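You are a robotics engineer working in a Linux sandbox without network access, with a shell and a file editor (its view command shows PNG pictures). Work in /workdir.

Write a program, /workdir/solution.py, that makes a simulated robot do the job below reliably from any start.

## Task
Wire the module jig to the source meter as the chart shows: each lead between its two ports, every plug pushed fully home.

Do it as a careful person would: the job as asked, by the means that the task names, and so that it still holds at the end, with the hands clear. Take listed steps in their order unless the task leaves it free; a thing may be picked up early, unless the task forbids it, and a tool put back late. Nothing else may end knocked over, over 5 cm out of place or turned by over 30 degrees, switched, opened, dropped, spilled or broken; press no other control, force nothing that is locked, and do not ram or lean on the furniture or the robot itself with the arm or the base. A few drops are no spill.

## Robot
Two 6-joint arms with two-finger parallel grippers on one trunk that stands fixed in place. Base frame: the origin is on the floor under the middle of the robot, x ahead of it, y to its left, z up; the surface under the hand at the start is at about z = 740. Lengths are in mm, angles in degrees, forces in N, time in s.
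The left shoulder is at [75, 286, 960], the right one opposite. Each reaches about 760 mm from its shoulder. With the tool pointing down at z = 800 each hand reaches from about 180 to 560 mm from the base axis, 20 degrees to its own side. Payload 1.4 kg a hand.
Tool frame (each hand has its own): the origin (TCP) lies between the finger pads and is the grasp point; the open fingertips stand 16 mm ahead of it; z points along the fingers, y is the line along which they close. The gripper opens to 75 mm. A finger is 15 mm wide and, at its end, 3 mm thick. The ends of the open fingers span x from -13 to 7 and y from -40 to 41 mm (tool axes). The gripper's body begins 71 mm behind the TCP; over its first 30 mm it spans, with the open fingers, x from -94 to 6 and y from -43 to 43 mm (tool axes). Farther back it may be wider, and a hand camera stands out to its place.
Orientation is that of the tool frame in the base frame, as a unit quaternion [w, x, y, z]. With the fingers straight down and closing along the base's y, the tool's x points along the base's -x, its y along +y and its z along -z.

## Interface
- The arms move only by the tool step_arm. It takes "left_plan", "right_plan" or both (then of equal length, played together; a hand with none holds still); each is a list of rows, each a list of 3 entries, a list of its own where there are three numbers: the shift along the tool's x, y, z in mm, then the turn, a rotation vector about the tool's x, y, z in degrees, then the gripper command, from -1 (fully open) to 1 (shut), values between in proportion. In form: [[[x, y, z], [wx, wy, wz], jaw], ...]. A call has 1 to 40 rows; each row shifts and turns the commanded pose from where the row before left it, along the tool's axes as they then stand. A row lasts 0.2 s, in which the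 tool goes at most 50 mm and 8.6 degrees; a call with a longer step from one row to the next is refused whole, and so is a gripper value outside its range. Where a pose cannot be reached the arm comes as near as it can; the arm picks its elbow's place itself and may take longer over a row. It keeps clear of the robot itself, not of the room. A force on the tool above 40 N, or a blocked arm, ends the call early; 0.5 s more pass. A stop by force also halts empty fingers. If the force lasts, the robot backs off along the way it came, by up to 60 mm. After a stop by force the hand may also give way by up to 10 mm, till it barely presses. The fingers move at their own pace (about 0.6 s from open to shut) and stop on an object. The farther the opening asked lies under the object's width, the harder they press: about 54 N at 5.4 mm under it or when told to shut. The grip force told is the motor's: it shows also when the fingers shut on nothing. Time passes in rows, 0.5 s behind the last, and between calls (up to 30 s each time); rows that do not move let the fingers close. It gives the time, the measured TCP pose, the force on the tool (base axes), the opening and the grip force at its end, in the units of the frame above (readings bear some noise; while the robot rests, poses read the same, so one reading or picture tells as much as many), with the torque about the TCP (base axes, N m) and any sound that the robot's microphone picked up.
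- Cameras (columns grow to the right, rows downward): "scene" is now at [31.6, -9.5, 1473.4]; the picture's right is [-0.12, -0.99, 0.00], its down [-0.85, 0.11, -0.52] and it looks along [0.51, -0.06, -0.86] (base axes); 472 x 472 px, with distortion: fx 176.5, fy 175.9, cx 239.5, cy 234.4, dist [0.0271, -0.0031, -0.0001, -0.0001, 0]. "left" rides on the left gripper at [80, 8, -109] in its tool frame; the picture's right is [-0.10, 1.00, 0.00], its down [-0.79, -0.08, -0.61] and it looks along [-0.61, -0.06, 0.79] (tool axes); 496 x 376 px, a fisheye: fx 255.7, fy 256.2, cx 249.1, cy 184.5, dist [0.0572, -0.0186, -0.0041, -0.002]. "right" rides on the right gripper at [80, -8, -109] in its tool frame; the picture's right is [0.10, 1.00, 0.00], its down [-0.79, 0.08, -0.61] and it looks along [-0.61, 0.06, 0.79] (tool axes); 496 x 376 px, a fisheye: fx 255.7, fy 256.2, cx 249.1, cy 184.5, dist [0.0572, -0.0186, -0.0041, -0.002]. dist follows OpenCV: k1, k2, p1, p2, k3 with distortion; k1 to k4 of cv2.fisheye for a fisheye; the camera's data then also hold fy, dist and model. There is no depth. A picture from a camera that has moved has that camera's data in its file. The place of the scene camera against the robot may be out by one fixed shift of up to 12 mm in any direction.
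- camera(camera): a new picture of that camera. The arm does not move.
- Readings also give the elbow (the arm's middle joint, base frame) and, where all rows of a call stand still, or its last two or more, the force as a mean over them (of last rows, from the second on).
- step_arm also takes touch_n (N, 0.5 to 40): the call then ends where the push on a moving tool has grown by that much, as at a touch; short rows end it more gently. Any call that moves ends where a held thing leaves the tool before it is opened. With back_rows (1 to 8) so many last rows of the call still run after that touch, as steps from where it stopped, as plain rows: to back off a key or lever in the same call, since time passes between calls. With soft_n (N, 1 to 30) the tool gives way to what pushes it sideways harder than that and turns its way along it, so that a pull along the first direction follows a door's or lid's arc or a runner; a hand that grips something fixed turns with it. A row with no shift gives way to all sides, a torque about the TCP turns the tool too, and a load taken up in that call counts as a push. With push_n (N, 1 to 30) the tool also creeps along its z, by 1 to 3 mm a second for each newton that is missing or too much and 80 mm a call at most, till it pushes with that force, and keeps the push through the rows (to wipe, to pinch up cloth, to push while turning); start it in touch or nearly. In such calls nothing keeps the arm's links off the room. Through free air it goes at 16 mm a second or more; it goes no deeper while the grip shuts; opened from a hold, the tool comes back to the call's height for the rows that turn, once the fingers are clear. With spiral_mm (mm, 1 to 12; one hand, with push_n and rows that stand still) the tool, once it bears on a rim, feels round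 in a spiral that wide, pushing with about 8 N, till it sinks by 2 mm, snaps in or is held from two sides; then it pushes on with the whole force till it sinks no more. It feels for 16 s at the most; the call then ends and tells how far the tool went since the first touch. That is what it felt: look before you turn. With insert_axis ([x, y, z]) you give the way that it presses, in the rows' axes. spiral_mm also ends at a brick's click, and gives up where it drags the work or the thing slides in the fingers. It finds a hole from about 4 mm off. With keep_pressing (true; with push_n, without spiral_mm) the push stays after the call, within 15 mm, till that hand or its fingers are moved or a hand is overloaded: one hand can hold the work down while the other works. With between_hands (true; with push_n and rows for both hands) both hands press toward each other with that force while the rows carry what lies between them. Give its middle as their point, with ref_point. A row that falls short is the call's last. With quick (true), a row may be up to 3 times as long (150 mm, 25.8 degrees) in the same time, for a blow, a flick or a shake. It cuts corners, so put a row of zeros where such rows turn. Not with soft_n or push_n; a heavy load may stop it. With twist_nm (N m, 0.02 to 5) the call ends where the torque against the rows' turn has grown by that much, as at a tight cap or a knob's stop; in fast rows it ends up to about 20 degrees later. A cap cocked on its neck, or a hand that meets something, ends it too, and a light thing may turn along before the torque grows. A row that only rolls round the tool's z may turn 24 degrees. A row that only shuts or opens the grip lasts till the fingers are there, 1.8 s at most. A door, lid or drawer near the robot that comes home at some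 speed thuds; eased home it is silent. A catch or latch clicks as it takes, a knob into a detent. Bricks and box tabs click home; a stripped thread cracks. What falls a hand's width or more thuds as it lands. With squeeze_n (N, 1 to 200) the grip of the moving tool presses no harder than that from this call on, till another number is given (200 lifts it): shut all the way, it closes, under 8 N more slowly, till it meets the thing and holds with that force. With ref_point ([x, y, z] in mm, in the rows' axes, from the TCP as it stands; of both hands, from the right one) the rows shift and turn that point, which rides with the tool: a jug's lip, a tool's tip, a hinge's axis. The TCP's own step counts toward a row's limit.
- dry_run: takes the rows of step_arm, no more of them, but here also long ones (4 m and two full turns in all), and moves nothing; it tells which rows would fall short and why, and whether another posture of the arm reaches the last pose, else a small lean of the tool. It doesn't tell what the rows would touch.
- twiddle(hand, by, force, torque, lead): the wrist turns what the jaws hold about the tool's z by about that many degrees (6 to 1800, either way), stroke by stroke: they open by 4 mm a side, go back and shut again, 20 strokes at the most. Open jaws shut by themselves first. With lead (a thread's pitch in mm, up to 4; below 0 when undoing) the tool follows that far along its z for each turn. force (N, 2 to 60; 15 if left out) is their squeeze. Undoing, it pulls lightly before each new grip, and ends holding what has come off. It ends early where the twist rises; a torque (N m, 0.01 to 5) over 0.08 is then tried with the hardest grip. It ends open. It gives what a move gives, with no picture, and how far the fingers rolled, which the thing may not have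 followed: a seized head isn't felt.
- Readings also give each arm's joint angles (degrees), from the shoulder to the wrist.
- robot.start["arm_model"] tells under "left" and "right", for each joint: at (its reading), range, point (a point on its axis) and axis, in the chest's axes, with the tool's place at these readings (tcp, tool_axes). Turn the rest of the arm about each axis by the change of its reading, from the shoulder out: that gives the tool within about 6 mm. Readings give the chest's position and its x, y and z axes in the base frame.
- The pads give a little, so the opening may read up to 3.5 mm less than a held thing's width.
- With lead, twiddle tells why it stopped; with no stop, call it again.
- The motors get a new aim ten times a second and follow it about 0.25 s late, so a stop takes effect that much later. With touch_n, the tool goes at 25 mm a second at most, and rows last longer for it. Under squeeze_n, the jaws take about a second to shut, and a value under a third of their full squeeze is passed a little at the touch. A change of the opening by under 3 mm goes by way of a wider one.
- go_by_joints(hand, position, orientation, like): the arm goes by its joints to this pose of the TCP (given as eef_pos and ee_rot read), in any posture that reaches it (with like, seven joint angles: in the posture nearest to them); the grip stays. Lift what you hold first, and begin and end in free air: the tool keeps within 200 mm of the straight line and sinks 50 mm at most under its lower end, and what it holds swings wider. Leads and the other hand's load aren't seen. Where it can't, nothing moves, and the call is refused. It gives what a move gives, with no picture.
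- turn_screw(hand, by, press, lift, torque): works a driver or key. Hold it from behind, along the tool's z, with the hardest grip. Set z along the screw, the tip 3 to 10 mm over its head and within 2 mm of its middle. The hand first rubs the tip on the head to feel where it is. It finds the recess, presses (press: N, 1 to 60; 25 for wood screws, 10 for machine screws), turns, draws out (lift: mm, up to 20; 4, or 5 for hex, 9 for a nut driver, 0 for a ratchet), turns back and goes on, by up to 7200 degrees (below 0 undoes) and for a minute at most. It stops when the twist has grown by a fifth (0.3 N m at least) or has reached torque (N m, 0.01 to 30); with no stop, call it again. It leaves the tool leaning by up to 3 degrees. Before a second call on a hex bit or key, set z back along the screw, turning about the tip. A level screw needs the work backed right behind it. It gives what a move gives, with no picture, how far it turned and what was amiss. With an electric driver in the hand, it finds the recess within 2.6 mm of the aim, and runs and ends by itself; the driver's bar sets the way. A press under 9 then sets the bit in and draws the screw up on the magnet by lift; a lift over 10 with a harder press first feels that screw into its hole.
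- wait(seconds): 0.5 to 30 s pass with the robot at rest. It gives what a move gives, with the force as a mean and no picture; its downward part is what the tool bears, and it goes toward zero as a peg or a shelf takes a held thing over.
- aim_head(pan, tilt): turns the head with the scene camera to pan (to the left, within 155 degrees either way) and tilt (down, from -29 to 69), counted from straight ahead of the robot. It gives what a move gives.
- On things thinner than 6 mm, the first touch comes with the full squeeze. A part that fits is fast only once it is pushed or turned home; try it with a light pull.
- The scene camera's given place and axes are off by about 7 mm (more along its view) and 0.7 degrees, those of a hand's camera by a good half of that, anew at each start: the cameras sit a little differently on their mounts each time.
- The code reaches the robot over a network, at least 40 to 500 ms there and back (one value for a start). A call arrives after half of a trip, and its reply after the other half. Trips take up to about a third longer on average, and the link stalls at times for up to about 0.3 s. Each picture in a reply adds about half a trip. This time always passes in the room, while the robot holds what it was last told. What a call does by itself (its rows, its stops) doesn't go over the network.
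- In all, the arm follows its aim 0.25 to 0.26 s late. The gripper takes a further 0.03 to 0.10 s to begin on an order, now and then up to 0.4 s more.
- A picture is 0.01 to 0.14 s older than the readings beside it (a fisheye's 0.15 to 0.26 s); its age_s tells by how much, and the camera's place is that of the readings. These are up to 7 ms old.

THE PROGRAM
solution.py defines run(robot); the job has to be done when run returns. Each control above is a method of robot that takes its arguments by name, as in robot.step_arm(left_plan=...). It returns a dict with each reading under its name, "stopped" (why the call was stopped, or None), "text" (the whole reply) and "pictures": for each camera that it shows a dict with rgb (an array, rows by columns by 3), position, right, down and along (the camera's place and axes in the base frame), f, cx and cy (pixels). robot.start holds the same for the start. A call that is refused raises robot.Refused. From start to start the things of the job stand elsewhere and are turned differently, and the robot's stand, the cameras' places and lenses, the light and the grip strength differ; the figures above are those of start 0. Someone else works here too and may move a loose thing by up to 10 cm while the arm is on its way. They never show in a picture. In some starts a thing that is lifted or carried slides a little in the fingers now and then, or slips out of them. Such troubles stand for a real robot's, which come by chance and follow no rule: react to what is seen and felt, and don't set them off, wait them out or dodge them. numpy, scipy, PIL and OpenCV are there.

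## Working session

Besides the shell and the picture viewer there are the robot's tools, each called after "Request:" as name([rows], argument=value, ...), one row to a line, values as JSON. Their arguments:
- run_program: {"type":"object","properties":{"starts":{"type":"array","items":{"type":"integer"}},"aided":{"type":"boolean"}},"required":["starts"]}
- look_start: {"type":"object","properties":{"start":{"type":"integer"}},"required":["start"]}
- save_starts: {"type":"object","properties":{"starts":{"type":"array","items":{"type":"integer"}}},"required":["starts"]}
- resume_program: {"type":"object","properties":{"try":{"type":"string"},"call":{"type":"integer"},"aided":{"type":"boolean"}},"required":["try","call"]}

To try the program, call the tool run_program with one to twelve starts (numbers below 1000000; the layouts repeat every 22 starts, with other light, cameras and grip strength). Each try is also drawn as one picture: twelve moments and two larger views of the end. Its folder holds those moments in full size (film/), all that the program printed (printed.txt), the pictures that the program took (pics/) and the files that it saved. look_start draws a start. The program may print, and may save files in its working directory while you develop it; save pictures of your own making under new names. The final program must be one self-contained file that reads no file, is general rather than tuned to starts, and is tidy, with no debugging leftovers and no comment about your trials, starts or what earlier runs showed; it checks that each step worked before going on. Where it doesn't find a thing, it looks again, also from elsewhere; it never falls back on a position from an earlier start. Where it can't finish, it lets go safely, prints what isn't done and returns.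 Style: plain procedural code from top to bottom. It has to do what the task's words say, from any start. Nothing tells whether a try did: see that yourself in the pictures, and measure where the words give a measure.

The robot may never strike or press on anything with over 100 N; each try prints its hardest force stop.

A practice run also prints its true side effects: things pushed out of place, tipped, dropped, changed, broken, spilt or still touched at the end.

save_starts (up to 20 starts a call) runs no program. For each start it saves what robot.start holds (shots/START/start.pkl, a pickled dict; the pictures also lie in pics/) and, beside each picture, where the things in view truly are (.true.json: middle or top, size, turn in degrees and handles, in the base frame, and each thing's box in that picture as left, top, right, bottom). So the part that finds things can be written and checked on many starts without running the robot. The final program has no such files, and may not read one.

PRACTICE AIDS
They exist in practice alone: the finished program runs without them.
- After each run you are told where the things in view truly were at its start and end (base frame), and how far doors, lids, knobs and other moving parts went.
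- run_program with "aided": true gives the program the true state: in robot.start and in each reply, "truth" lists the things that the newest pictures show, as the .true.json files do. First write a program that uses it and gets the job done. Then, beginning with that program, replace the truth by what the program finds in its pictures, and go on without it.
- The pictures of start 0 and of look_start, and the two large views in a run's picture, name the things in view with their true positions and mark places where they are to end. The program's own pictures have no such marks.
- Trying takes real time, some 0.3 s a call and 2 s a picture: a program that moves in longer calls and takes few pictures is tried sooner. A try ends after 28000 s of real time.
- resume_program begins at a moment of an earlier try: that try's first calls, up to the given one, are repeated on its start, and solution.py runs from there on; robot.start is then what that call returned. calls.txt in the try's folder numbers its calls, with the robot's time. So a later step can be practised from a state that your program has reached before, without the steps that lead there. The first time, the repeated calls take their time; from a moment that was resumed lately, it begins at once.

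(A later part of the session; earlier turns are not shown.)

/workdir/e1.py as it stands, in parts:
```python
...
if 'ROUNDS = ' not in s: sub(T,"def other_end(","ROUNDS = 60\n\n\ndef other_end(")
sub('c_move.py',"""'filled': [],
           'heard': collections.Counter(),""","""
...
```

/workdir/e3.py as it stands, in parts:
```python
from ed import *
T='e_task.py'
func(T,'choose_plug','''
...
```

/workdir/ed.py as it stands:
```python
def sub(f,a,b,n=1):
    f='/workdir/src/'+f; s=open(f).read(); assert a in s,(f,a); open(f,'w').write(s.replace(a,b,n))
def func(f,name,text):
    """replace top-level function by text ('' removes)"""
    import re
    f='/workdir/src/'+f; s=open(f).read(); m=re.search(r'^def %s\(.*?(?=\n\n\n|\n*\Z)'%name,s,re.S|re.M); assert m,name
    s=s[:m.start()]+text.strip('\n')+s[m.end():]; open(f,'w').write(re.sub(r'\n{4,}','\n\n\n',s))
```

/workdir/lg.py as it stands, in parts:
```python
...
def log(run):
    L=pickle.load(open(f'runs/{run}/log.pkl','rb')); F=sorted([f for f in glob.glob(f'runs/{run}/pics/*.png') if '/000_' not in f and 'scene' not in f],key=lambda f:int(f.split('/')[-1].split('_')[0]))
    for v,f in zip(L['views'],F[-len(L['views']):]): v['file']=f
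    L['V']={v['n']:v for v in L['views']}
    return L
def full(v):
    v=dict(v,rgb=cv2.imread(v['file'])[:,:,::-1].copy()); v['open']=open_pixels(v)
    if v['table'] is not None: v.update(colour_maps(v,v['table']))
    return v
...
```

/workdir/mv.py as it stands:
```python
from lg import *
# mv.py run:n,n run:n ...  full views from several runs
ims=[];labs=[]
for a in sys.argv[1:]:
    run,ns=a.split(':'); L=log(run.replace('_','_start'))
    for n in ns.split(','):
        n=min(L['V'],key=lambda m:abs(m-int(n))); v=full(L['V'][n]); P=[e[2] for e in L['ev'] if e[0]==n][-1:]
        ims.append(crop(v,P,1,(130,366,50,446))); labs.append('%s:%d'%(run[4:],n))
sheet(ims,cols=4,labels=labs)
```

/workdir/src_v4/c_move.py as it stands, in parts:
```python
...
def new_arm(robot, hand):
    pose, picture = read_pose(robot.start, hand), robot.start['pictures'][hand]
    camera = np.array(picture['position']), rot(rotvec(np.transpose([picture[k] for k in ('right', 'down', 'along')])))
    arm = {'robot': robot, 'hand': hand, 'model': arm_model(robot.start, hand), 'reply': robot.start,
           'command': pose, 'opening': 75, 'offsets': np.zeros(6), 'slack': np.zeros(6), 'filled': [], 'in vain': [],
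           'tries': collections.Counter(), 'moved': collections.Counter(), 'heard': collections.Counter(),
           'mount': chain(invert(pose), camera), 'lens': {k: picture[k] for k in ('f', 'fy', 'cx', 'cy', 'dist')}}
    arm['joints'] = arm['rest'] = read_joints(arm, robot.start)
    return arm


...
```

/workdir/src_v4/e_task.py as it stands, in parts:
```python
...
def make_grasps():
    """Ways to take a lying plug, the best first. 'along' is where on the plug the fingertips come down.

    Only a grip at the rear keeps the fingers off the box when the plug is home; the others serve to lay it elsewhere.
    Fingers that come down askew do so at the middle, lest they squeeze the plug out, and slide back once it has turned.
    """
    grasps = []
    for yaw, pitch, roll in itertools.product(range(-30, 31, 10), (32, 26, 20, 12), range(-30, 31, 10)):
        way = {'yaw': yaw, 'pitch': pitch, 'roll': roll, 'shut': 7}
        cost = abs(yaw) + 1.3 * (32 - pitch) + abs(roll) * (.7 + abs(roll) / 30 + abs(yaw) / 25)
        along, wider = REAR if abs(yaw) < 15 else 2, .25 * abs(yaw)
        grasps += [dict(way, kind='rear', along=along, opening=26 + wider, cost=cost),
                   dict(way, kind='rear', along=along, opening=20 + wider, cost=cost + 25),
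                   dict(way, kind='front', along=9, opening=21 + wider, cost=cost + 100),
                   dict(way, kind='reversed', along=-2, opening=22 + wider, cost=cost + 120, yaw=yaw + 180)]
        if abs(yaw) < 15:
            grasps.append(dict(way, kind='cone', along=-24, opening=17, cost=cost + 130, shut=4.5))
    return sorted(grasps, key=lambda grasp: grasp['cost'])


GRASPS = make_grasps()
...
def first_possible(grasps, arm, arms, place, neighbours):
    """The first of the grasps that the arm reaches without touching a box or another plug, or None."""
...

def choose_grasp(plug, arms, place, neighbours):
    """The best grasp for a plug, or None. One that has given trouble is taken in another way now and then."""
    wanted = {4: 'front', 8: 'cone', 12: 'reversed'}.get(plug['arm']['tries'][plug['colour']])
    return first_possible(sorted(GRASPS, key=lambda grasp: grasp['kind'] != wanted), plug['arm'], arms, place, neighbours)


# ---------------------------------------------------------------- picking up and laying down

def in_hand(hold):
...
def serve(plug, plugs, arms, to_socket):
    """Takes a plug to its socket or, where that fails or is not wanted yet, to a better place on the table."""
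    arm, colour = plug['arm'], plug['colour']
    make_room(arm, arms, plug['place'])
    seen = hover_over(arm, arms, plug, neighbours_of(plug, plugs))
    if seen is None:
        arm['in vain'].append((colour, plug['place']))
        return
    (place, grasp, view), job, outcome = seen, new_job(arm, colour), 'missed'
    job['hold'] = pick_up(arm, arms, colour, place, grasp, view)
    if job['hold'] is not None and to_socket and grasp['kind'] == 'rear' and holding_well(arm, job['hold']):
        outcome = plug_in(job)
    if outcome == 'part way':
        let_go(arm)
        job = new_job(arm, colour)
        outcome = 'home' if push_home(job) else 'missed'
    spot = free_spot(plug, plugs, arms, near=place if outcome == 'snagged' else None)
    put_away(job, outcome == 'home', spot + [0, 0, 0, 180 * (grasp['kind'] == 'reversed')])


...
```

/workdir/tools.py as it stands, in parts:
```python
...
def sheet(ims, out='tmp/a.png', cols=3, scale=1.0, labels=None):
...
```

```bash
cd /workdir && cat > t38.py <<'E'
import re,glob,sys,numpy as np
for f in sorted(glob.glob('runs/%s_start*/trace.txt'%sys.argv[1])):
    s=open(f).read()
    for m in re.finditer(r'(\d+) pick_up (\w) (\w+) \[([^]]*)\] \{([^}]*)\}((?:.*\n)*?)\d+ pick_up -> (.*)',s):
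        g=m[5].split()
        if abs(int(g[0]))>15 and g[4]=='rear': print(f[5:16],m[1],m[2],m[3],g[:3],re.findall(r'grip 7 (\S+)',m[6]),m[7],re.findall(r'fit 1 \[\S+ \S+ \S+ (\S+)\] (\S+)(?: err \[([^]]*)\])?',m[6])[-2:])
E
python t38.py '02[01]'; python mv.py 021_23:166,168,170,172 021_24:120,124 021_18:138,146
```

```text
020_start0/ 78 R green ['20', '32', '0'] ['13.80'] [11.2 0.5 0.9 26.3] [('259.0', '0.91', '-3.0 -4.6 -0.5'), ('277.3', '0.74', '0.1 -3.8 -6.5')]
020_start0/ 148 L black ['-20', '32', '0'] ['13.60'] [0.5 -0.6 3.0 33.2] [('84.8', '0.95', '-6.6 20.3 0.2'), ('66.3', '0.88', '-10.6 16.8 0.2')]
020_start0/ 269 R green ['30', '32', '0'] ['13.60'] [1.3 0.1 0.9 32.9] [('263.8', '0.87', '-3.4 -5.1 -0.5'), ('284.4', '0.90', '-2.6 -3.9 -0.5')]
020_start11 145 L black ['-30', '32', '0'] ['13.40'] [5.0 -0.5 3.6 32.5] [('88.1', '0.95', '-11.3 14.4 2.6'), ('62.0', '0.89', '-14.9 7.8 2.6')]
020_start13 82 R yellow ['30', '32', '0'] ['13.80'] [4.6 0.3 4.3 31.6] [('266.5', '0.96', '-3.0 -7.9 0.9'), ('294.1', '0.90', '-5.4 -7.1 0.9')]
020_start13 164 R green ['30', '12', '0'] ['13.40'] [9.9 -0.1 4.3 11.4] [('256.3', '0.93', '-3.1 -7.3 1.4'), ('284.5', '0.88', '-5.3 -5.4 1.4')]
020_start16 51 R yellow ['20', '32', '10'] ['13.30'] [8.7 -0.1 -0.6 30.4] [('263.9', '0.34', '2.7 3.2 -0.0'), ('281.4', '0.36', '6.9 3.2 -2.0')]
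020_start16 113 L black ['-20', '32', '0'] ['13.60'] [7.8 -0.7 1.2 31.7] [('450.3', '0.93', '-9.0 9.3 -0.5'), ('432.0', '0.93', '-10.3 6.2 -0.5')]
020_start19 200 L red ['-30', '32', '0'] ['13.70'] [5.5 0.1 1.8 30.5] [('462.8', '0.74', '1.9 5.2 0.2'), ('436.4', '0.50', '0.5 7.1 1.3')]
020_start19 221 L black ['-30', '32', '0'] ['13.30'] [7.5 -0.1 -0.1 30.9] [('99.4', '0.95', '2.1 4.5 -0.5'), ('73.4', '0.93', '1.5 6.8 -0.5')]
020_start4/ 290 L red ['-20', '20', '-10'] ['13.40'] [-1.2 -0.3 4.3 20.6] [('468.5', '0.84', '1.8 10.2 0.0'), ('446.8', '0.91', '1.5 8.5 -1.0')]
021_start18 128 L black ['-20', '32', '0'] ['13.70'] [6.8 -0.6 2.5 22.9] [('447.3', '0.89', '-1.6 -10.2 -0.5'), ('428.3', '0.79', '7.2 -11.3 -4.5')]
021_start18 291 L red ['-30', '12', '0'] ['13.40'] [10.9 -0.2 -0.4 13.0] [('119.8', '0.76', '-9.5 -7.6 0.7'), ('91.3', '0.75', '-3.7 -10.8 0.7')]
021_start23 51 R yellow ['20', '32', '0'] ['13.60'] [6.8 -0.2 4.3 30.5] [('269.6', '0.94', '-5.2 -25.2 2.6'), ('286.9', '0.90', '-10.9 -22.7 2.6')]
021_start23 166 L black ['-20', '32', '30'] ['6.30'] None [('464.0', '0.81', '-1.6 8.4 1.1'), ('459.0', '0.74', '-1.5 8.0 1.1')]
021_start23 185 L black ['-20', '32', '30'] ['6.30'] None [('460.2', '0.84', '-2.2 8.9 1.2'), ('454.0', '0.76', '-1.8 7.9 1.3')]
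021_start23 204 L black ['-20', '32', '30'] ['5.90'] None [('459.4', '0.81', '-3.6 8.6 1.6'), ('454.0', '0.82', '-2.7 7.7 1.6')]
021_start24 162 L black ['-20', '32', '0'] ['13.30'] [8.7 -0.1 -1.1 30.9] [('449.9', '0.95', '-5.0 4.7 -0.5'), ('432.3', '0.88', '-4.1 3.4 -1.5')]
021_start25 51 R green ['30', '20', '0'] ['13.60'] [7.3 -0.1 4.6 20.3] [('256.4', '0.77', '-0.7 -4.1 1.4'), ('283.9', '0.94', '-1.6 -3.7 1.4')]
021_start25 72 R blue ['30', '32', '0'] ['13.60'] [8.7 0.2 -0.6 32.1] [('259.7', '0.93', '-0.9 -4.8 1.2'), ('287.1', '0.92', '-2.2 -5.4 1.3')]
021_start25 243 L red ['-20', '32', '0'] ['13.60'] [11.4 -0.2 4.0 31.2] [('451.9', '0.95', '-0.7 6.5 1.5'), ('434.7', '0.90', '-0.5 6.2 1.5')]
021_start25 322 R black ['20', '32', '0'] ['13.60'] [8.6 0.2 3.6 31.2] [('254.7', '0.76', '0.7 -3.7 -0.5'), ('272.6', '0.48', '1.5 -4.1 -0.5')]
021_start28 159 L red ['-30', '20', '-10'] ['13.20'] [4.6 0.1 0.6 20.1] [('111.7', '0.84', '-7.6 9.6 3.9'), ('86.7', '0.65', '-11.3 7.3 3.9')]
021_start28 182 L black ['-20', '26', '0'] ['13.50'] [6.3 -0.4 1.7 24.7] [('90.5', '0.91', '-5.1 7.1 0.9'), ('71.6', '0.93', '-5.3 5.4 0.9')]
021_start28 211 R green ['20', '26', '0'] ['13.90'] [6.5 -0.0 3.3 24.5] [('235.0', '0.85', '5.1 -6.6 -0.5'), ('252.6', '0.82', '4.9 -8.4 -0.5')]
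021_start32 80 L green ['-20', '32', '0'] ['13.50'] [9.7 -0.6 1.8 29.8] [('96.7', '0.96', '-3.3 22.9 -0.0'), ('78.8', '0.92', '-9.4 20.9 0.0')]
021_start32 118 L black ['-30', '26', '0'] ['13.50'] [7.3 -0.6 -0.4 22.2] [('95.7', '0.93', '-2.2 22.9 -0.5'), ('67.1', '0.92', '-11.4 19.1 -0.5')]
021_start32 179 R blue ['30', '32', '0'] ['13.20'] [7.4 -0.1 -2.0 31.1] [('243.1', '0.97', '-4.2 -4.2 -2.5'), ('270.3', '0.92', '-5.5 -4.1 -0.5')]
021_start32 258 L red ['-30', '20', '0'] ['13.50'] [9.3 -0.5 0.2 20.7] [('95.9', '0.83', '-5.2 24.3 0.4'), ('67.4', '0.72', '-15.6 20.8 0.4')]
021_start34 51 R yellow ['20', '26', '0'] ['13.60'] [8.5 -0.2 0.0 23.6] [('271.4', '0.84', '-3.8 -0.0 1.5'), ('289.0', '0.88', '-2.9 -0.4 1.5')]
021_start34 138 L red ['-20', '12', '-10'] ['13.70'] [4.0 -0.4 4.9 7.6] [('97.8', '0.84', '-7.6 -7.6 2.8'), ('79.2', '0.92', '-3.9 -9.7 0.8')]
021_start34 365 R black ['20', '32', '0'] ['13.90'] [7.4 -0.5 2.5 31.7] [('259.0', '0.90', '-0.8 1.1 -0.5'), ('277.9', '0.81', '1.2 0.6 -0.5')]
021_start41 131 L red ['-20', '32', '0'] ['13.60'] [11.8 -0.9 -2.2 25.9] [('455.6', '0.89', '0.2 6.9 0.6'), ('438.6', '0.80', '4.5 5.7 -5.4')]
021_start41 152 L black ['-30', '32', '0'] ['13.60'] [12.1 -0.3 -0.3 30.5] [('464.2', '0.96', '2.9 4.6 -0.5'), ('437.1', '0.93', '1.7 6.6 -0.5')]
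```

View /workdir/tmp/a.png

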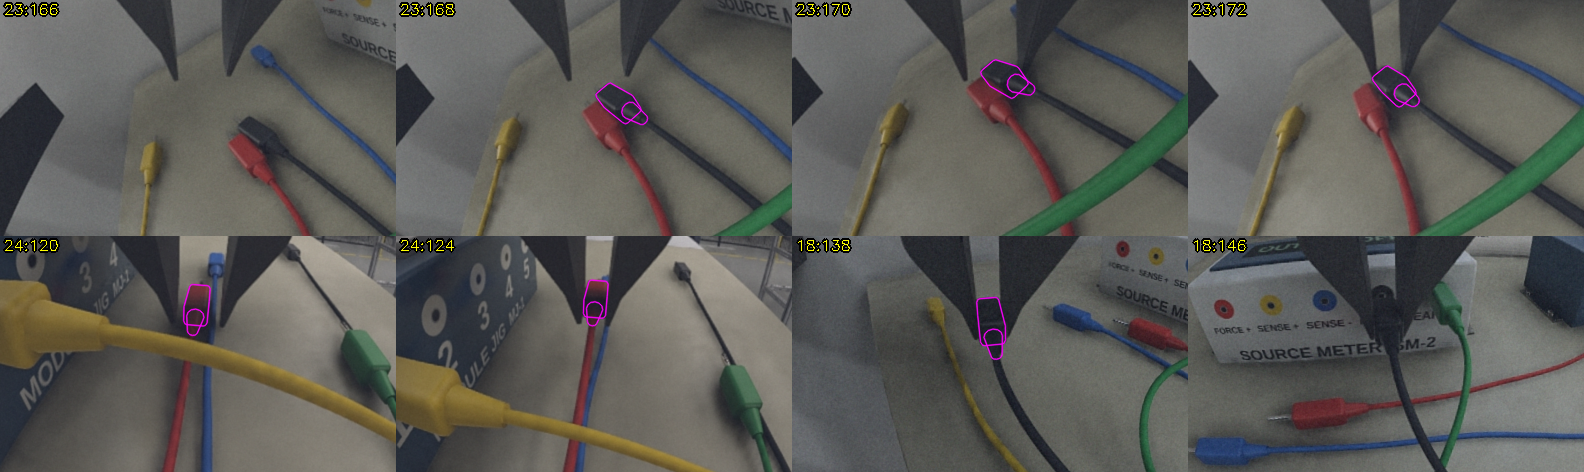

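```bash
cd /workdir && cat > e4.py <<'E'
from ed import *
T='e_task.py'
sub(T,'''    return sorted(grasps, key=lambda grasp: grasp['cost'])''','''    both_fingers_low = [grasp for grasp in grasps if grasp['opening'] * abs(np.sin(np.radians(grasp['roll']))) < 13.2]
    return sorted(both_fingers_low, key=lambda grasp: grasp['cost'])''')
func(T,'choose_grasp','''
def choose_grasp(plug, arms, place, neighbours):
    """The best grasp for a plug, or None. One that has given trouble is taken in another way."""
    arm, colour = plug['arm'], plug['colour']
    wanted = {4: 'front', 8: 'cone', 12: 'reversed'}.get(arm['tries'][colour])
    untried = [grasp for grasp in GRASPS if (colour, grasp) not in arm['failed grasps']]
    return first_possible(sorted(untried, key=lambda grasp: grasp['kind'] != wanted), arm, arms, place, neighbours)
''')
sub(T,'''    if job['hold'] is not None and to_socket and''','''    arm['failed grasps'] = arm['failed grasps'] + [(colour, grasp)] if job['hold'] is None else []
    if job['hold'] is not None and to_socket and''')
sub('c_move.py',"""'slack': np.zeros(6), 'filled': [], 'in vain': [],
""","""'slack': np.zeros(6),
           'filled': [], 'in vain': [], 'failed grasps': [],
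""")
E
python e4.py && python build.py "ROUNDS=34" && cat > t27.py <<'E'
from lg import *
ims=[]
for r in ('021_start18','021_start23','021_start27','021_start34','021_start36','021_start41'):
    L=log(r); n=[int(l.split()[0]) for l in open(f'runs/{r}/trace.txt') if ' digits ' in l][0]
    ims.append(full(L['V'][n])['rgb'][::-1,::-1][170:])
sheet(ims,cols=3)
E
python t27.py; grep -c digits runs/021*/trace.txt | cut -d: -f2 | tr '\n' ' '
```

```text
1 1 1 1 1 2 1 1 1 1 
```

View /workdir/tmp/a.png

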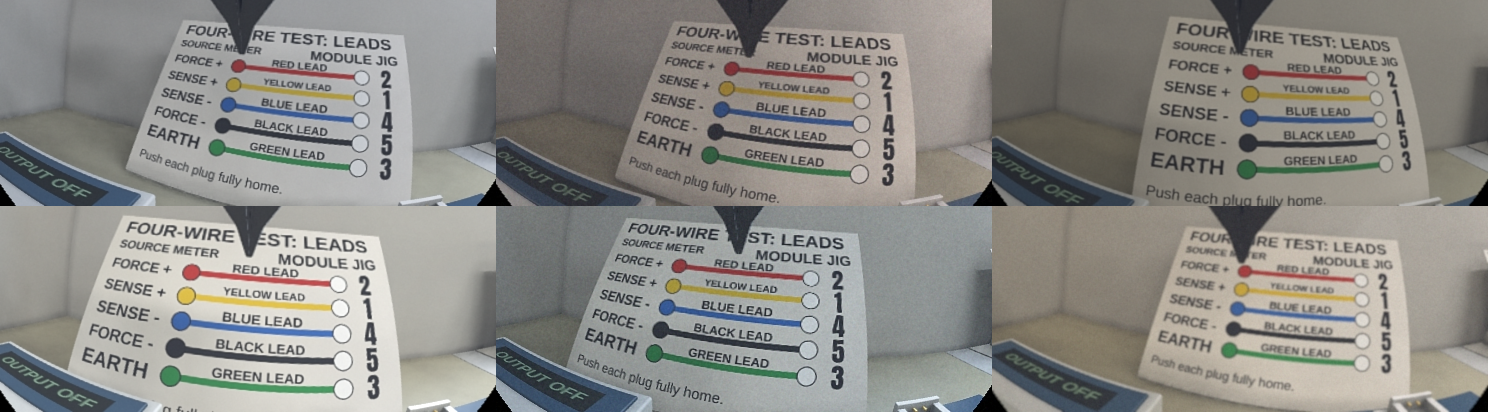

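Request:
run_program(starts=[117,119,127,110,114,118,121,123,125,126,113,111], aided=false)

```text
start 117: the program ran to its end; ended at 942 s after 436 calls; force stops 0; side effects: none; picture: runs/022_start117/film.png
truly, at the start (base frame, mm): red lead middle [445.0, -36.0, 743.0]; red plug middle [453.0, 224.0, 747.0], turned -95.0 degrees; red plug middle [437.0, -296.0, 747.0], turned 87.0 degrees; yellow lead middle [276.0, 71.0, 743.0]; yellow plug middle [271.0, 331.0, 747.0], turned -90.0 degrees; yellow plug middle [280.0, -189.0, 747.0], turned 89.0 degrees; blue lead middle [426.0, 80.0, 743.0]; blue plug middle [420.0, 340.0, 747.0], turned -86.0 degrees; blue plug middle [432.0, -180.0, 747.0], turned 90.0 degrees; black lead middle [327.0, -56.0, 743.0]; black plug middle [321.0, 204.0, 747.0], turned -83.0 degrees; black plug middle [341.0, -315.0, 747.0], turned 88.0 degrees; green lead middle [367.0, 94.0, 743.0]; green plug middle [384.0, 353.0, 747.0], turned -97.0 degrees; green plug middle [363.0, -166.0, 747.0], turned 92.0 degrees
truly, at the end (base frame, mm): red lead middle [392.0, 92.0, 765.0]; red plug middle [475.0, 283.0, 796.0], turned -171.0 degrees; red plug middle [475.0, -97.0, 796.0], turned -98.0 degrees; yellow lead middle [360.0, 92.0, 767.0]; yellow plug middle [475.0, 243.0, 796.0], turned -134.0 degrees; yellow plug middle [475.0, -57.0, 796.0], turned -157.0 degrees; blue lead middle [394.0, 13.0, 763.0]; blue plug middle [475.0, 203.0, 796.0], turned -125.0 degrees; blue plug middle [475.0, -177.0, 796.0], turned -163.0 degrees; black lead middle [391.0, -27.0, 766.0]; black plug middle [475.0, 163.0, 796.0], turned -114.0 degrees; black plug middle [475.0, -217.0, 796.0], turned -128.0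 degrees; green lead middle [355.0, -1.0, 763.0]; green plug middle [475.0, 123.0, 796.0], turned -106.0 degrees; green plug middle [475.0, -137.0, 796.0], turned -120.0 degrees
Lgre+1@76 Ryel+1@105 Rred+1@134 Lbla+1@163 Lred~0@184 Lblu+1@213 Rblu~0@234 Rgre+1@261 Lyel+1@292 Rblu+1@321 Rbla+1@354 Lred+1@381 t=941 cpu=47 OUT:

start 119: the program ran to its end; ended at 919 s after 455 calls; force stops 0; side effects: none; picture: runs/022_start119/film.png
truly, at the start (base frame, mm): red lead middle [468.0, -33.0, 743.0]; red plug middle [477.0, 226.0, 747.0], turned -96.0 degrees; red plug middle [458.0, -293.0, 747.0], turned 88.0 degrees; yellow lead middle [331.0, 33.0, 743.0]; yellow plug middle [332.0, 293.0, 747.0], turned -91.0 degrees; yellow plug middle [329.0, -227.0, 747.0], turned 87.0 degrees; blue lead middle [438.0, 88.0, 743.0]; blue plug middle [437.0, 348.0, 747.0], turned -89.0 degrees; blue plug middle [439.0, -172.0, 747.0], turned 92.0 degrees; black lead middle [392.0, -57.0, 743.0]; black plug middle [376.0, 197.0, 747.0], turned -106.0 degrees; black plug middle [405.0, -310.0, 747.0], turned 54.0 degrees; green lead middle [410.0, 18.0, 743.0]; green plug middle [404.0, 275.0, 747.0], turned -91.0 degrees; green plug middle [387.0, -237.0, 747.0], turned 134.0 degrees
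truly, at the end (base frame, mm): red lead middle [443.0, 93.0, 764.0]; red plug middle [525.0, 283.0, 796.0], turned 83.0 degrees; red plug middle [525.0, -97.0, 796.0], turned -118.0 degrees; yellow lead middle [410.0, 91.0, 767.0]; yellow plug middle [525.0, 243.0, 796.0], turned 79.0 degrees; yellow plug middle [525.0, -57.0, 796.0], turned 107.0 degrees; blue lead middle [443.0, 13.0, 763.0]; blue plug middle [525.0, 203.0, 796.0], turned 95.0 degrees; blue plug middle [525.0, -177.0, 796.0], turned -120.0 degrees; black lead middle [441.0, -26.0, 766.0]; black plug middle [525.0, 163.0, 796.0], turned 101.0 degrees; black plug middle [525.0, -217.0, 796.0], turned -127.0 degrees; green lead middle [404.0, -6.0, 764.0]; green plug middle [525.0, 123.0, 796.0], turned -83.0 degrees; green plug middle [525.0, -137.0, 796.0], turned 104.0 degrees
Lgre+1@70 Ryel+2@110 Rred+1@137 Lbla+1@168 Rblu~0@187 Rgre+1@216 Lred~0@235 Lblu+1@262 Rblu+1@291 Lyel+2@329 Lred+2@367 Rbla+1@400 t=919 cpu=52 OUT:

start 127: the program ran to its end; ended at 1059 s after 457 calls; force stops 0; side effects: none; picture: runs/022_start127/film.png
truly, at the start (base frame, mm): red lead middle [409.0, -84.0, 743.0]; red plug middle [447.0, 174.0, 747.0], turned -96.0 degrees; red plug middle [369.0, -341.0, 747.0], turned 82.0 degrees; yellow lead middle [281.0, -41.0, 743.0]; yellow plug middle [279.0, 219.0, 747.0], turned -91.0 degrees; yellow plug middle [282.0, -301.0, 747.0], turned 88.0 degrees; blue lead middle [384.0, 39.0, 743.0]; blue plug middle [385.0, 285.0, 747.0], turned -169.0 degrees; blue plug middle [402.0, -216.0, 747.0], turned -111.0 degrees; black lead middle [318.0, -42.0, 743.0]; black plug middle [318.0, 218.0, 747.0], turned -93.0 degrees; black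 plug middle [318.0, -302.0, 747.0], turned 89.0 degrees; green lead middle [383.0, 70.0, 743.0]; green plug middle [423.0, 327.0, 747.0], turned 179.0 degrees; green plug middle [348.0, -187.0, 747.0], turned 132.0 degrees
truly, at the end (base frame, mm): red lead middle [394.0, 40.0, 765.0]; red plug middle [475.0, 233.0, 796.0], turned 90.0 degrees; red plug middle [475.0, -147.0, 796.0], turned -109.0 degrees; yellow lead middle [361.0, 42.0, 765.0]; yellow plug middle [475.0, 193.0, 796.0], turned 113.0 degrees; yellow plug middle [475.0, -107.0, 796.0], turned 90.0 degrees; blue lead middle [396.0, -37.0, 763.0]; blue plug middle [475.0, 153.0, 796.0], turned 113.0 degrees; blue plug middle [475.0, -227.0, 796.0], turned -146.0 degrees; black lead middle [385.0, -76.0, 778.0]; black plug middle [475.0, 113.0, 796.0], turned -122.0 degrees; black plug middle [475.0, -267.0, 796.0], turned -89.0 degrees; green lead middle [362.0, -37.0, 763.0]; green plug middle [475.0, 73.0, 796.0], turned -98.0 degrees; green plug middle [475.0, -187.0, 796.0], turned -89.0 degrees
Ryel+1@74 Lgre+2@112 Rred+1@139 Lred~0@158 Lbla+1@187 Lblu+2@223 Rblu~0@244 Rgre-0@265 Rgre+1@292 Rblu+1@319 Lyel+1@346 Lred+1@373 Rbla+1@402 t=1058 cpu=55 OUT:

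start 110: the program ran to its end; ended at 937 s after 478 calls; force stops 0; side effects: none; picture: runs/022_start110/film.png
truly, at the start (base frame, mm): red lead middle [473.0, -157.0, 743.0]; red plug middle [498.0, 102.0, 747.0], turned -99.0 degrees; red plug middle [447.0, -416.0, 747.0], turned 83.0 degrees; yellow lead middle [356.0, 18.0, 743.0]; yellow plug middle [359.0, 273.0, 747.0], turned -89.0 degrees; yellow plug middle [332.0, -235.0, 747.0], turned 120.0 degrees; blue lead middle [471.0, -37.0, 743.0]; blue plug middle [504.0, 221.0, 747.0], turned -118.0 degrees; blue plug middle [441.0, -295.0, 747.0], turned 83.0 degrees; black lead middle [342.0, -78.0, 743.0]; black plug middle [324.0, 175.0, 747.0], turned -108.0 degrees; black plug middle [353.0, -328.0, 747.0], turned 44.0 degrees; green lead middle [507.0, 55.0, 743.0]; green plug middle [518.0, 315.0, 747.0], turned -84.0 degrees; green plug middle [496.0, -205.0, 747.0], turned 88.0 degrees
truly, at the end (base frame, mm): red lead middle [439.0, -7.0, 768.0]; red plug middle [525.0, 183.0, 796.0], turned 108.0 degrees; red plug middle [525.0, -197.0, 796.0], turned -99.0 degrees; yellow lead middle [412.0, -8.0, 763.0]; yellow plug middle [525.0, 143.0, 796.0], turned -144.0 degrees; yellow plug middle [525.0, -157.0, 796.0], turned -98.0 degrees; blue lead middle [438.0, -87.0, 769.0]; blue plug middle [525.0, 103.0, 796.0], turned 137.0 degrees; blue plug middle [525.0, -277.0, 796.0], turned 109.0 degrees; black lead middle [435.0, -124.0, 773.0]; black plug middle [525.0, 63.0, 796.0], turned -178.0 degrees; black plug middle [525.0, -317.0, 796.0], turned -87.0 degrees; green lead middle [423.0, -102.0, 767.0]; green plug middle [525.0, 23.0, 796.0], turned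 167.0 degrees; green plug middle [525.0, -237.0, 796.0], turned -94.0 degrees
Lgre+1@70 Rgre~0@91 Ryel+1@122 Lred~0@141 Lbla+1@170 Rred-0@191 Rred-0@209 Rred+2@243 Lblu+1@276 Rgre+1@303 Lyel+1@336 Rblu+1@365 Lred+1@396 Rbla+1@423 t=937 cpu=66 OUT:

start 114: the program ran to its end; ended at 1702 s after 853 calls; force stops 1, the hardest at 61 N; side effects: none; picture: runs/022_start114/film.png
truly, at the start (base frame, mm): red lead middle [503.0, -31.0, 743.0]; red plug middle [497.0, 229.0, 747.0], turned -91.0 degrees; red plug middle [510.0, -291.0, 747.0], turned 92.0 degrees; yellow lead middle [331.0, -23.0, 743.0]; yellow plug middle [336.0, 237.0, 747.0], turned -92.0 degrees; yellow plug middle [325.0, -283.0, 747.0], turned 87.0 degrees; blue lead middle [452.0, -37.0, 743.0]; blue plug middle [459.0, 223.0, 747.0], turned -91.0 degrees; blue plug middle [445.0, -297.0, 747.0], turned 90.0 degrees; black lead middle [484.0, 71.0, 743.0]; black plug middle [468.0, 331.0, 747.0], turned -84.0 degrees; black plug middle [490.0, -189.0, 747.0], turned 84.0 degrees; green lead middle [374.0, 67.0, 743.0]; green plug middle [352.0, 326.0, 747.0], turned -86.0 degrees; green plug middle [394.0, -192.0, 747.0], turned 95.0 degrees
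truly, at the end (base frame, mm): red lead middle [446.0, 34.0, 765.0]; red plug middle [525.0, 233.0, 796.0], turned 97.0 degrees; red plug middle [524.0, -147.0, 796.0], turned 94.0 degrees; yellow lead middle [407.0, 53.0, 769.0]; yellow plug middle [525.0, 193.0, 796.0], turned -165.0 degrees; yellow plug middle [523.0, -107.0, 796.0], turned -90.0 degrees; blue lead middle [448.0, -47.0, 760.0]; blue plug middle [524.0, 153.0, 796.0], turned -101.0 degrees; blue plug middle [523.0, -227.0, 796.0], turned -90.0 degrees; black lead middle [383.0, -16.0, 758.0]; black plug middle [525.0, 113.0, 796.0], turned 104.0 degrees; black plug middle [440.0, -184.0, 747.0], turned -94.0 degrees; green lead middle [417.0, -28.0, 762.0]; green plug middle [525.0, 73.0, 796.0], turned 153.0 degrees; green plug middle [525.0, -187.0, 796.0], turned 82.0 degrees
Not done: the black lead is not home in the jig.
Lgre+1@72 Ryel+1@99 Lbla+1@128 Rbla~0@147 Rred+1@179 Lblu+1@205 Rgre+1@232 Lred~0@253 Lyel+1@280 Rbla~0@302 Rblu+1@329 Rbla-0@337 RblaT@378 Rbla-0@387 Rbla-0@402 RblaT@443 Rbla-0@452 RblaT@493 Rbla-0@502 Lred+1@531 RblaT@575 Rbla-0@603 RblaT@622 Rbla-0@645 Rbla-0@667 Rbla-0@690 RblaT@708 Rbla-0@729 Rbla-0@750 Rbla-0@771 Rbla-0@792 Rbla-0@813 Rbla-0@834 RblaT@850 t=1702 cpu=143 OUT:

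start 118: the program ran to its end; ended at 899 s after 384 calls; force stops 0; side effects: none; picture: runs/022_start118/film.png
truly, at the start (base frame, mm): red lead middle [451.0, -20.0, 743.0]; red plug middle [451.0, 239.0, 747.0], turned -94.0 degrees; red plug middle [451.0, -280.0, 747.0], turned 90.0 degrees; yellow lead middle [291.0, 11.0, 743.0]; yellow plug middle [296.0, 271.0, 747.0], turned -92.0 degrees; yellow plug middle [284.0, -249.0, 747.0], turned 86.0 degrees; blue lead middle [415.0, -50.0, 743.0]; blue plug middle [421.0, 210.0, 747.0], turned -89.0 degrees; blue plug middle [411.0, -310.0, 747.0], turned 90.0 degrees; black lead middle [345.0, -128.0, 743.0]; black plug middle [325.0, 123.0, 747.0], turned -109.0 degrees; black plug middle [365.0, -376.0, 747.0], turned 36.0 degrees; green lead middle [356.0, -45.0, 743.0]; green plug middle [356.0, 212.0, 747.0], turned -74.0 degrees; green plug middle [348.0, -301.0, 747.0], turned 94.0 degrees
truly, at the end (base frame, mm): red lead middle [395.0, -7.0, 762.0]; red plug middle [475.0, 183.0, 796.0], turned -85.0 degrees; red plug middle [475.0, -197.0, 796.0], turned -103.0 degrees; yellow lead middle [360.0, -8.0, 767.0]; yellow plug middle [475.0, 143.0, 796.0], turned -104.0 degrees; yellow plug middle [475.0, -157.0, 796.0], turned -110.0 degrees; blue lead middle [394.0, -87.0, 763.0]; blue plug middle [475.0, 103.0, 796.0], turned -106.0 degrees; blue plug middle [475.0, -277.0, 796.0], turned -95.0 degrees; black lead middle [392.0, -127.0, 765.0]; black plug middle [475.0, 63.0, 796.0], turned -125.0 degrees; black plug middle [475.0, -317.0, 796.0], turned -99.0 degrees; green lead middle [354.0, -102.0, 764.0]; green plug middle [475.0, 23.0, 796.0], turned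 -129.0 degrees; green plug middle [475.0, -237.0, 796.0], turned -93.0 degrees
Lgre+1@72 Ryel+1@99 Lbla+1@128 Rred+1@155 Rgre+1@182 Lblu+1@211 Lyel+1@242 Rblu+1@271 Rbla+1@298 Lred+1@329 t=898 cpu=46 OUT:

start 121: the program ran to its end; ended at 905 s after 439 calls; force stops 0; side effects: none; picture: runs/022_start121/film.png
truly, at the start (base frame, mm): red lead middle [442.0, -78.0, 743.0]; red plug middle [437.0, 182.0, 747.0], turned -93.0 degrees; red plug middle [448.0, -338.0, 747.0], turned 91.0 degrees; yellow lead middle [421.0, 57.0, 743.0]; yellow plug middle [406.0, 317.0, 747.0], turned -88.0 degrees; yellow plug middle [435.0, -203.0, 747.0], turned 91.0 degrees; blue lead middle [387.0, -80.0, 743.0]; blue plug middle [385.0, 180.0, 747.0], turned -88.0 degrees; blue plug middle [390.0, -340.0, 747.0], turned 92.0 degrees; black lead middle [300.0, -135.0, 743.0]; black plug middle [303.0, 125.0, 747.0], turned -92.0 degrees; black plug middle [298.0, -395.0, 747.0], turned 89.0 degrees; green lead middle [338.0, -56.0, 743.0]; green plug middle [337.0, 204.0, 747.0], turned -91.0 degrees; green plug middle [338.0, -316.0, 747.0], turned 90.0 degrees
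truly, at the end (base frame, mm): red lead middle [389.0, -7.0, 764.0]; red plug middle [475.0, 183.0, 796.0], turned 95.0 degrees; red plug middle [475.0, -197.0, 796.0], turned -105.0 degrees; yellow lead middle [376.0, 8.0, 762.0]; yellow plug middle [475.0, 143.0, 796.0], turned -91.0 degrees; yellow plug middle [475.0, -157.0, 796.0], turned 141.0 degrees; blue lead middle [389.0, -86.0, 767.0]; blue plug middle [475.0, 103.0, 796.0], turned -93.0 degrees; blue plug middle [475.0, -277.0, 796.0], turned -100.0 degrees; black lead middle [385.0, -127.0, 777.0]; black plug middle [475.0, 63.0, 796.0], turned 85.0 degrees; black plug middle [475.0, -317.0, 796.0], turned -104.0 degrees; green lead middle [355.0, -103.0, 762.0]; green plug middle [475.0, 23.0, 796.0], turned -89.0 degrees; green plug middle [475.0, -237.0, 796.0], turned -117.0 degrees
Lgre+1@74 Ryel+4@138 Lbla+1@167 Rred+1@194 Lblu+1@226 Rgre+1@255 Rblu+1@282 Lred~0@301 Lyel+1@328 Rbla+1@357 Lred+1@384 t=904 cpu=39 OUT:

start 123: the program ran to its end; ended at 908 s after 455 calls; force stops 0; side effects: none; picture: runs/022_start123/film.png
truly, at the start (base frame, mm): red lead middle [458.0, -74.0, 743.0]; red plug middle [442.0, 185.0, 747.0], turned -97.0 degrees; red plug middle [492.0, -332.0, 747.0], turned 96.0 degrees; yellow lead middle [296.0, 117.0, 743.0]; yellow plug middle [311.0, 376.0, 747.0], turned -102.0 degrees; yellow plug middle [282.0, -143.0, 747.0], turned 82.0 degrees; blue lead middle [415.0, 44.0, 743.0]; blue plug middle [401.0, 303.0, 747.0], turned 86.0 degrees; blue plug middle [431.0, -216.0, 747.0], turned 88.0 degrees; black lead middle [306.0, -4.0, 743.0]; black plug middle [313.0, 256.0, 747.0], turned -93.0 degrees; black plug middle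 [299.0, -264.0, 747.0], turned 89.0 degrees; green lead middle [398.0, 157.0, 743.0]; green plug middle [447.0, 412.0, 747.0], turned -71.0 degrees; green plug middle [346.0, -97.0, 747.0], turned 76.0 degrees; blue lead box middle [565.0, -675.0, 750.0], turned -82.0 degrees
truly, at the end (base frame, mm): red lead middle [395.0, 91.0, 765.0]; red plug middle [475.0, 283.0, 796.0], turned 103.0 degrees; red plug middle [475.0, -97.0, 796.0], turned 103.0 degrees; yellow lead middle [360.0, 93.0, 767.0]; yellow plug middle [475.0, 243.0, 796.0], turned 106.0 degrees; yellow plug middle [475.0, -57.0, 796.0], turned 98.0 degrees; blue lead middle [388.0, 14.0, 772.0]; blue plug middle [475.0, 203.0, 796.0], turned 101.0 degrees; blue plug middle [475.0, -177.0, 796.0], turned -174.0 degrees; black lead middle [385.0, -26.0, 777.0]; black plug middle [475.0, 163.0, 796.0], turned 127.0 degrees; black plug middle [475.0, -217.0, 796.0], turned -161.0 degrees; green lead middle [358.0, 6.0, 761.0]; green plug middle [475.0, 123.0, 796.0], turned 174.0 degrees; green plug middle [475.0, -137.0, 796.0], turned -90.0 degrees
Ryel+2@81 Lgre+1@110 Rgre~0@131 Rred+2@173 Lred~0@194 Lbla+1@223 Rgre+1@252 Lblu+1@279 Lyel+2@317 Rblu+1@344 Lred+1@373 Rbla+1@400 t=907 cpu=51 OUT:

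start 125: the program ran to its end; ended at 1059 s after 439 calls; force stops 0; side effects: none; picture: runs/022_start125/film.png
truly, at the start (base frame, mm): red lead middle [424.0, -42.0, 743.0]; red plug middle [424.0, 218.0, 747.0], turned -97.0 degrees; red plug middle [424.0, -302.0, 747.0], turned 91.0 degrees; yellow lead middle [463.0, -130.0, 743.0]; yellow plug middle [496.0, 128.0, 747.0], turned 75.0 degrees; yellow plug middle [437.0, -388.0, 747.0], turned 79.0 degrees; blue lead middle [514.0, 110.0, 743.0]; blue plug middle [524.0, 370.0, 747.0], turned -91.0 degrees; blue plug middle [506.0, -149.0, 747.0], turned 90.0 degrees; black lead middle [361.0, -69.0, 743.0]; black plug middle [364.0, 191.0, 747.0], turned -92.0 degrees; black plug middle [358.0, -329.0, 747.0], turned 88.0 degrees; green lead middle [474.0, -42.0, 743.0]; green plug middle [479.0, 217.0, 747.0], turned -115.0 degrees; green plug middle [472.0, -302.0, 747.0], turned 91.0 degrees
truly, at the end (base frame, mm): red lead middle [443.0, 36.0, 765.0]; red plug middle [525.0, 233.0, 796.0], turned 107.0 degrees; red plug middle [525.0, -147.0, 796.0], turned 98.0 degrees; yellow lead middle [415.0, 31.0, 766.0]; yellow plug middle [525.0, 193.0, 796.0], turned 90.0 degrees; yellow plug middle [525.0, -107.0, 796.0], turned 103.0 degrees; blue lead middle [435.0, -36.0, 775.0]; blue plug middle [525.0, 153.0, 796.0], turned 97.0 degrees; blue plug middle [525.0, -227.0, 796.0], turned 80.0 degrees; black lead middle [433.0, -75.0, 777.0]; black plug middle [525.0, 113.0, 796.0], turned 100.0 degrees; black plug middle [525.0, -267.0, 796.0], turned 79.0 degrees; green lead middle [419.0, -28.0, 765.0]; green plug middle [525.0, 73.0, 796.0], turned -137.0 degrees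; green plug middle [525.0, -187.0, 796.0], turned 81.0 degrees
Lgre+1@74 Rblu~0@93 Ryel+1@122 Lyel~0@141 Lbla+1@168 Rred+1@195 Rgre+1@222 Lred~0@241 Lblu+1@270 Lyel+1@297 Rblu+1@328 Rbla+1@357 Lred+1@384 t=1058 cpu=58 OUT:

start 126: the program ran to its end; ended at 967 s after 483 calls; force stops 0; side effects: none; picture: runs/022_start126/film.png
truly, at the start (base frame, mm): red lead middle [497.0, -65.0, 743.0]; red plug middle [511.0, 194.0, 747.0], turned -95.0 degrees; red plug middle [482.0, -325.0, 747.0], turned 85.0 degrees; yellow lead middle [443.0, 54.0, 743.0]; yellow plug middle [398.0, 303.0, 747.0], turned -86.0 degrees; yellow plug middle [507.0, -187.0, 747.0], turned -54.0 degrees; blue lead middle [458.0, -68.0, 744.0]; blue plug middle [468.0, 191.0, 747.0], turned -100.0 degrees; blue plug middle [448.0, -328.0, 747.0], turned 104.0 degrees; black lead middle [321.0, -109.0, 743.0]; black plug middle [320.0, 151.0, 747.0], turned -91.0 degrees; black plug middle [322.0, -369.0, 747.0], turned 89.0 degrees; green lead middle [402.0, -72.0, 743.0]; green plug middle [435.0, 184.0, 747.0], turned 79.0 degrees; green plug middle [387.0, -332.0, 747.0], turned 90.0 degrees
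truly, at the end (base frame, mm): red lead middle [442.0, -5.0, 763.0]; red plug middle [525.0, 183.0, 796.0], turned 109.0 degrees; red plug middle [525.0, -197.0, 796.0], turned 148.0 degrees; yellow lead middle [413.0, -1.0, 762.0]; yellow plug middle [525.0, 143.0, 796.0], turned 53.0 degrees; yellow plug middle [525.0, -157.0, 796.0], turned 137.0 degrees; blue lead middle [438.0, -85.0, 772.0]; blue plug middle [525.0, 103.0, 796.0], turned -120.0 degrees; blue plug middle [525.0, -277.0, 796.0], turned -107.0 degrees; black lead middle [435.0, -126.0, 779.0]; black plug middle [525.0, 63.0, 796.0], turned 104.0 degrees; black plug middle [525.0, -317.0, 796.0], turned -111.0 degrees; green lead middle [403.0, -107.0, 763.0]; green plug middle [525.0, 23.0, 796.0], turned -132.0 degrees; green plug middle [525.0, -238.0, 796.0], turned 151.0 degrees
Ryel+1@72 Lgre-0@92 LgreT@110 Lgre+2@148 Rred+1@175 Lblu~0@194 Lbla+1@225 Lblu+1@254 Rgre+1@281 Rblu+1@308 Lred~0@328 Lyel+2@368 Lred+1@395 Rbla+1@428 t=966 cpu=63 OUT:

start 113: the program ran to its end; ended at 1011 s after 476 calls; force stops 0; side effects: none; picture: runs/022_start113/film.png
truly, at the start (base frame, mm): red lead middle [370.0, -94.0, 743.0]; red plug middle [359.0, 166.0, 747.0], turned -77.0 degrees; red plug middle [380.0, -353.0, 747.0], turned 91.0 degrees; yellow lead middle [282.0, -17.0, 743.0]; yellow plug middle [282.0, 243.0, 747.0], turned -91.0 degrees; yellow plug middle [281.0, -277.0, 747.0], turned 88.0 degrees; blue lead middle [402.0, 111.0, 743.0]; blue plug middle [401.0, 367.0, 747.0], turned -156.0 degrees; blue plug middle [390.0, -146.0, 747.0], turned 85.0 degrees; black lead middle [419.0, -10.0, 743.0]; black plug middle [438.0, 250.0, 747.0], turned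 -92.0 degrees; black plug middle [398.0, -269.0, 747.0], turned 85.0 degrees; green lead middle [404.0, 131.0, 744.0]; green plug middle [449.0, 386.0, 747.0], turned -120.0 degrees; green plug middle [338.0, -119.0, 747.0], turned -119.0 degrees
truly, at the end (base frame, mm): red lead middle [392.0, 35.0, 764.0]; red plug middle [475.0, 232.0, 796.0], turned 91.0 degrees; red plug middle [475.0, -147.0, 796.0], turned 86.0 degrees; yellow lead middle [361.0, 41.0, 764.0]; yellow plug middle [475.0, 193.0, 796.0], turned -96.0 degrees; yellow plug middle [475.0, -107.0, 796.0], turned 86.0 degrees; blue lead middle [390.0, -36.0, 765.0]; blue plug middle [475.0, 153.0, 796.0], turned -83.0 degrees; blue plug middle [475.0, -227.0, 796.0], turned 109.0 degrees; black lead middle [393.0, -76.0, 763.0]; black plug middle [475.0, 113.0, 796.0], turned -89.0 degrees; black plug middle [475.0, -267.0, 796.0], turned 87.0 degrees; green lead middle [390.0, -28.0, 764.0]; green plug middle [475.0, 73.0, 796.0], turned -99.0 degrees; green plug middle [475.0, -187.0, 796.0], turned -90.0 degrees
Lgre+2@83 Rgre~0@102 Rblu~0@124 Ryel+1@151 Lbla+1@178 Rred+1@205 Rgre+1@232 Lred~0@251 Lblu+1@278 Rbla~0@297 Rblu+1@328 Lyel+1@359 Rbla+1@390 Lred+1@421 t=1010 cpu=52 OUT:

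start 111: the program ran to its end; ended at 860 s after 419 calls; force stops 0; side effects: none; picture: runs/022_start111/film.png
truly, at the start (base frame, mm): red lead middle [362.0, -30.0, 743.0]; red plug middle [362.0, 230.0, 747.0], turned -91.0 degrees; red plug middle [359.0, -290.0, 747.0], turned 88.0 degrees; yellow lead middle [280.0, 49.0, 743.0]; yellow plug middle [287.0, 309.0, 747.0], turned -93.0 degrees; yellow plug middle [271.0, -211.0, 747.0], turned 86.0 degrees; blue lead middle [419.0, 93.0, 743.0]; blue plug middle [430.0, 352.0, 747.0], turned -92.0 degrees; blue plug middle [406.0, -167.0, 747.0], turned 88.0 degrees; black lead middle [400.0, -5.0, 743.0]; black plug middle [379.0, 252.0, 747.0], turned -72.0 degrees; black plug middle [392.0, -265.0, 747.0], turned 88.0 degrees; green lead middle [343.0, 98.0, 743.0]; green plug middle [347.0, 358.0, 747.0], turned -92.0 degrees; green plug middle [339.0, -162.0, 747.0], turned 89.0 degrees
truly, at the end (base frame, mm): red lead middle [390.0, 91.0, 767.0]; red plug middle [475.0, 283.0, 796.0], turned -100.0 degrees; red plug middle [475.0, -97.0, 796.0], turned 118.0 degrees; yellow lead middle [360.0, 91.0, 767.0]; yellow plug middle [475.0, 243.0, 796.0], turned -98.0 degrees; yellow plug middle [475.0, -57.0, 796.0], turned -162.0 degrees; blue lead middle [394.0, 13.0, 762.0]; blue plug middle [475.0, 203.0, 796.0], turned -105.0 degrees; blue plug middle [475.0, -177.0, 796.0], turned -131.0 degrees; black lead middle [392.0, -26.0, 764.0]; black plug middle [475.0, 163.0, 796.0], turned -111.0 degrees; black plug middle [475.0, -217.0, 796.0], turned -108.0 degrees; green lead middle [354.0, -1.0, 763.0]; green plug middle [475.0, 123.0, 796.0], turned -97.0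 degrees; green plug middle [475.0, -137.0, 796.0], turned 69.0 degrees
Lgre+1@72 Ryel+1@103 Lbla+1@134 Rred+1@161 Rblu~0@180 Rgre+1@207 Lblu+1@234 Lred~0@255 Lyel+1@282 Rblu+1@310 Lred+1@337 Rbla+1@364 t=859 cpu=51 OUT:
```

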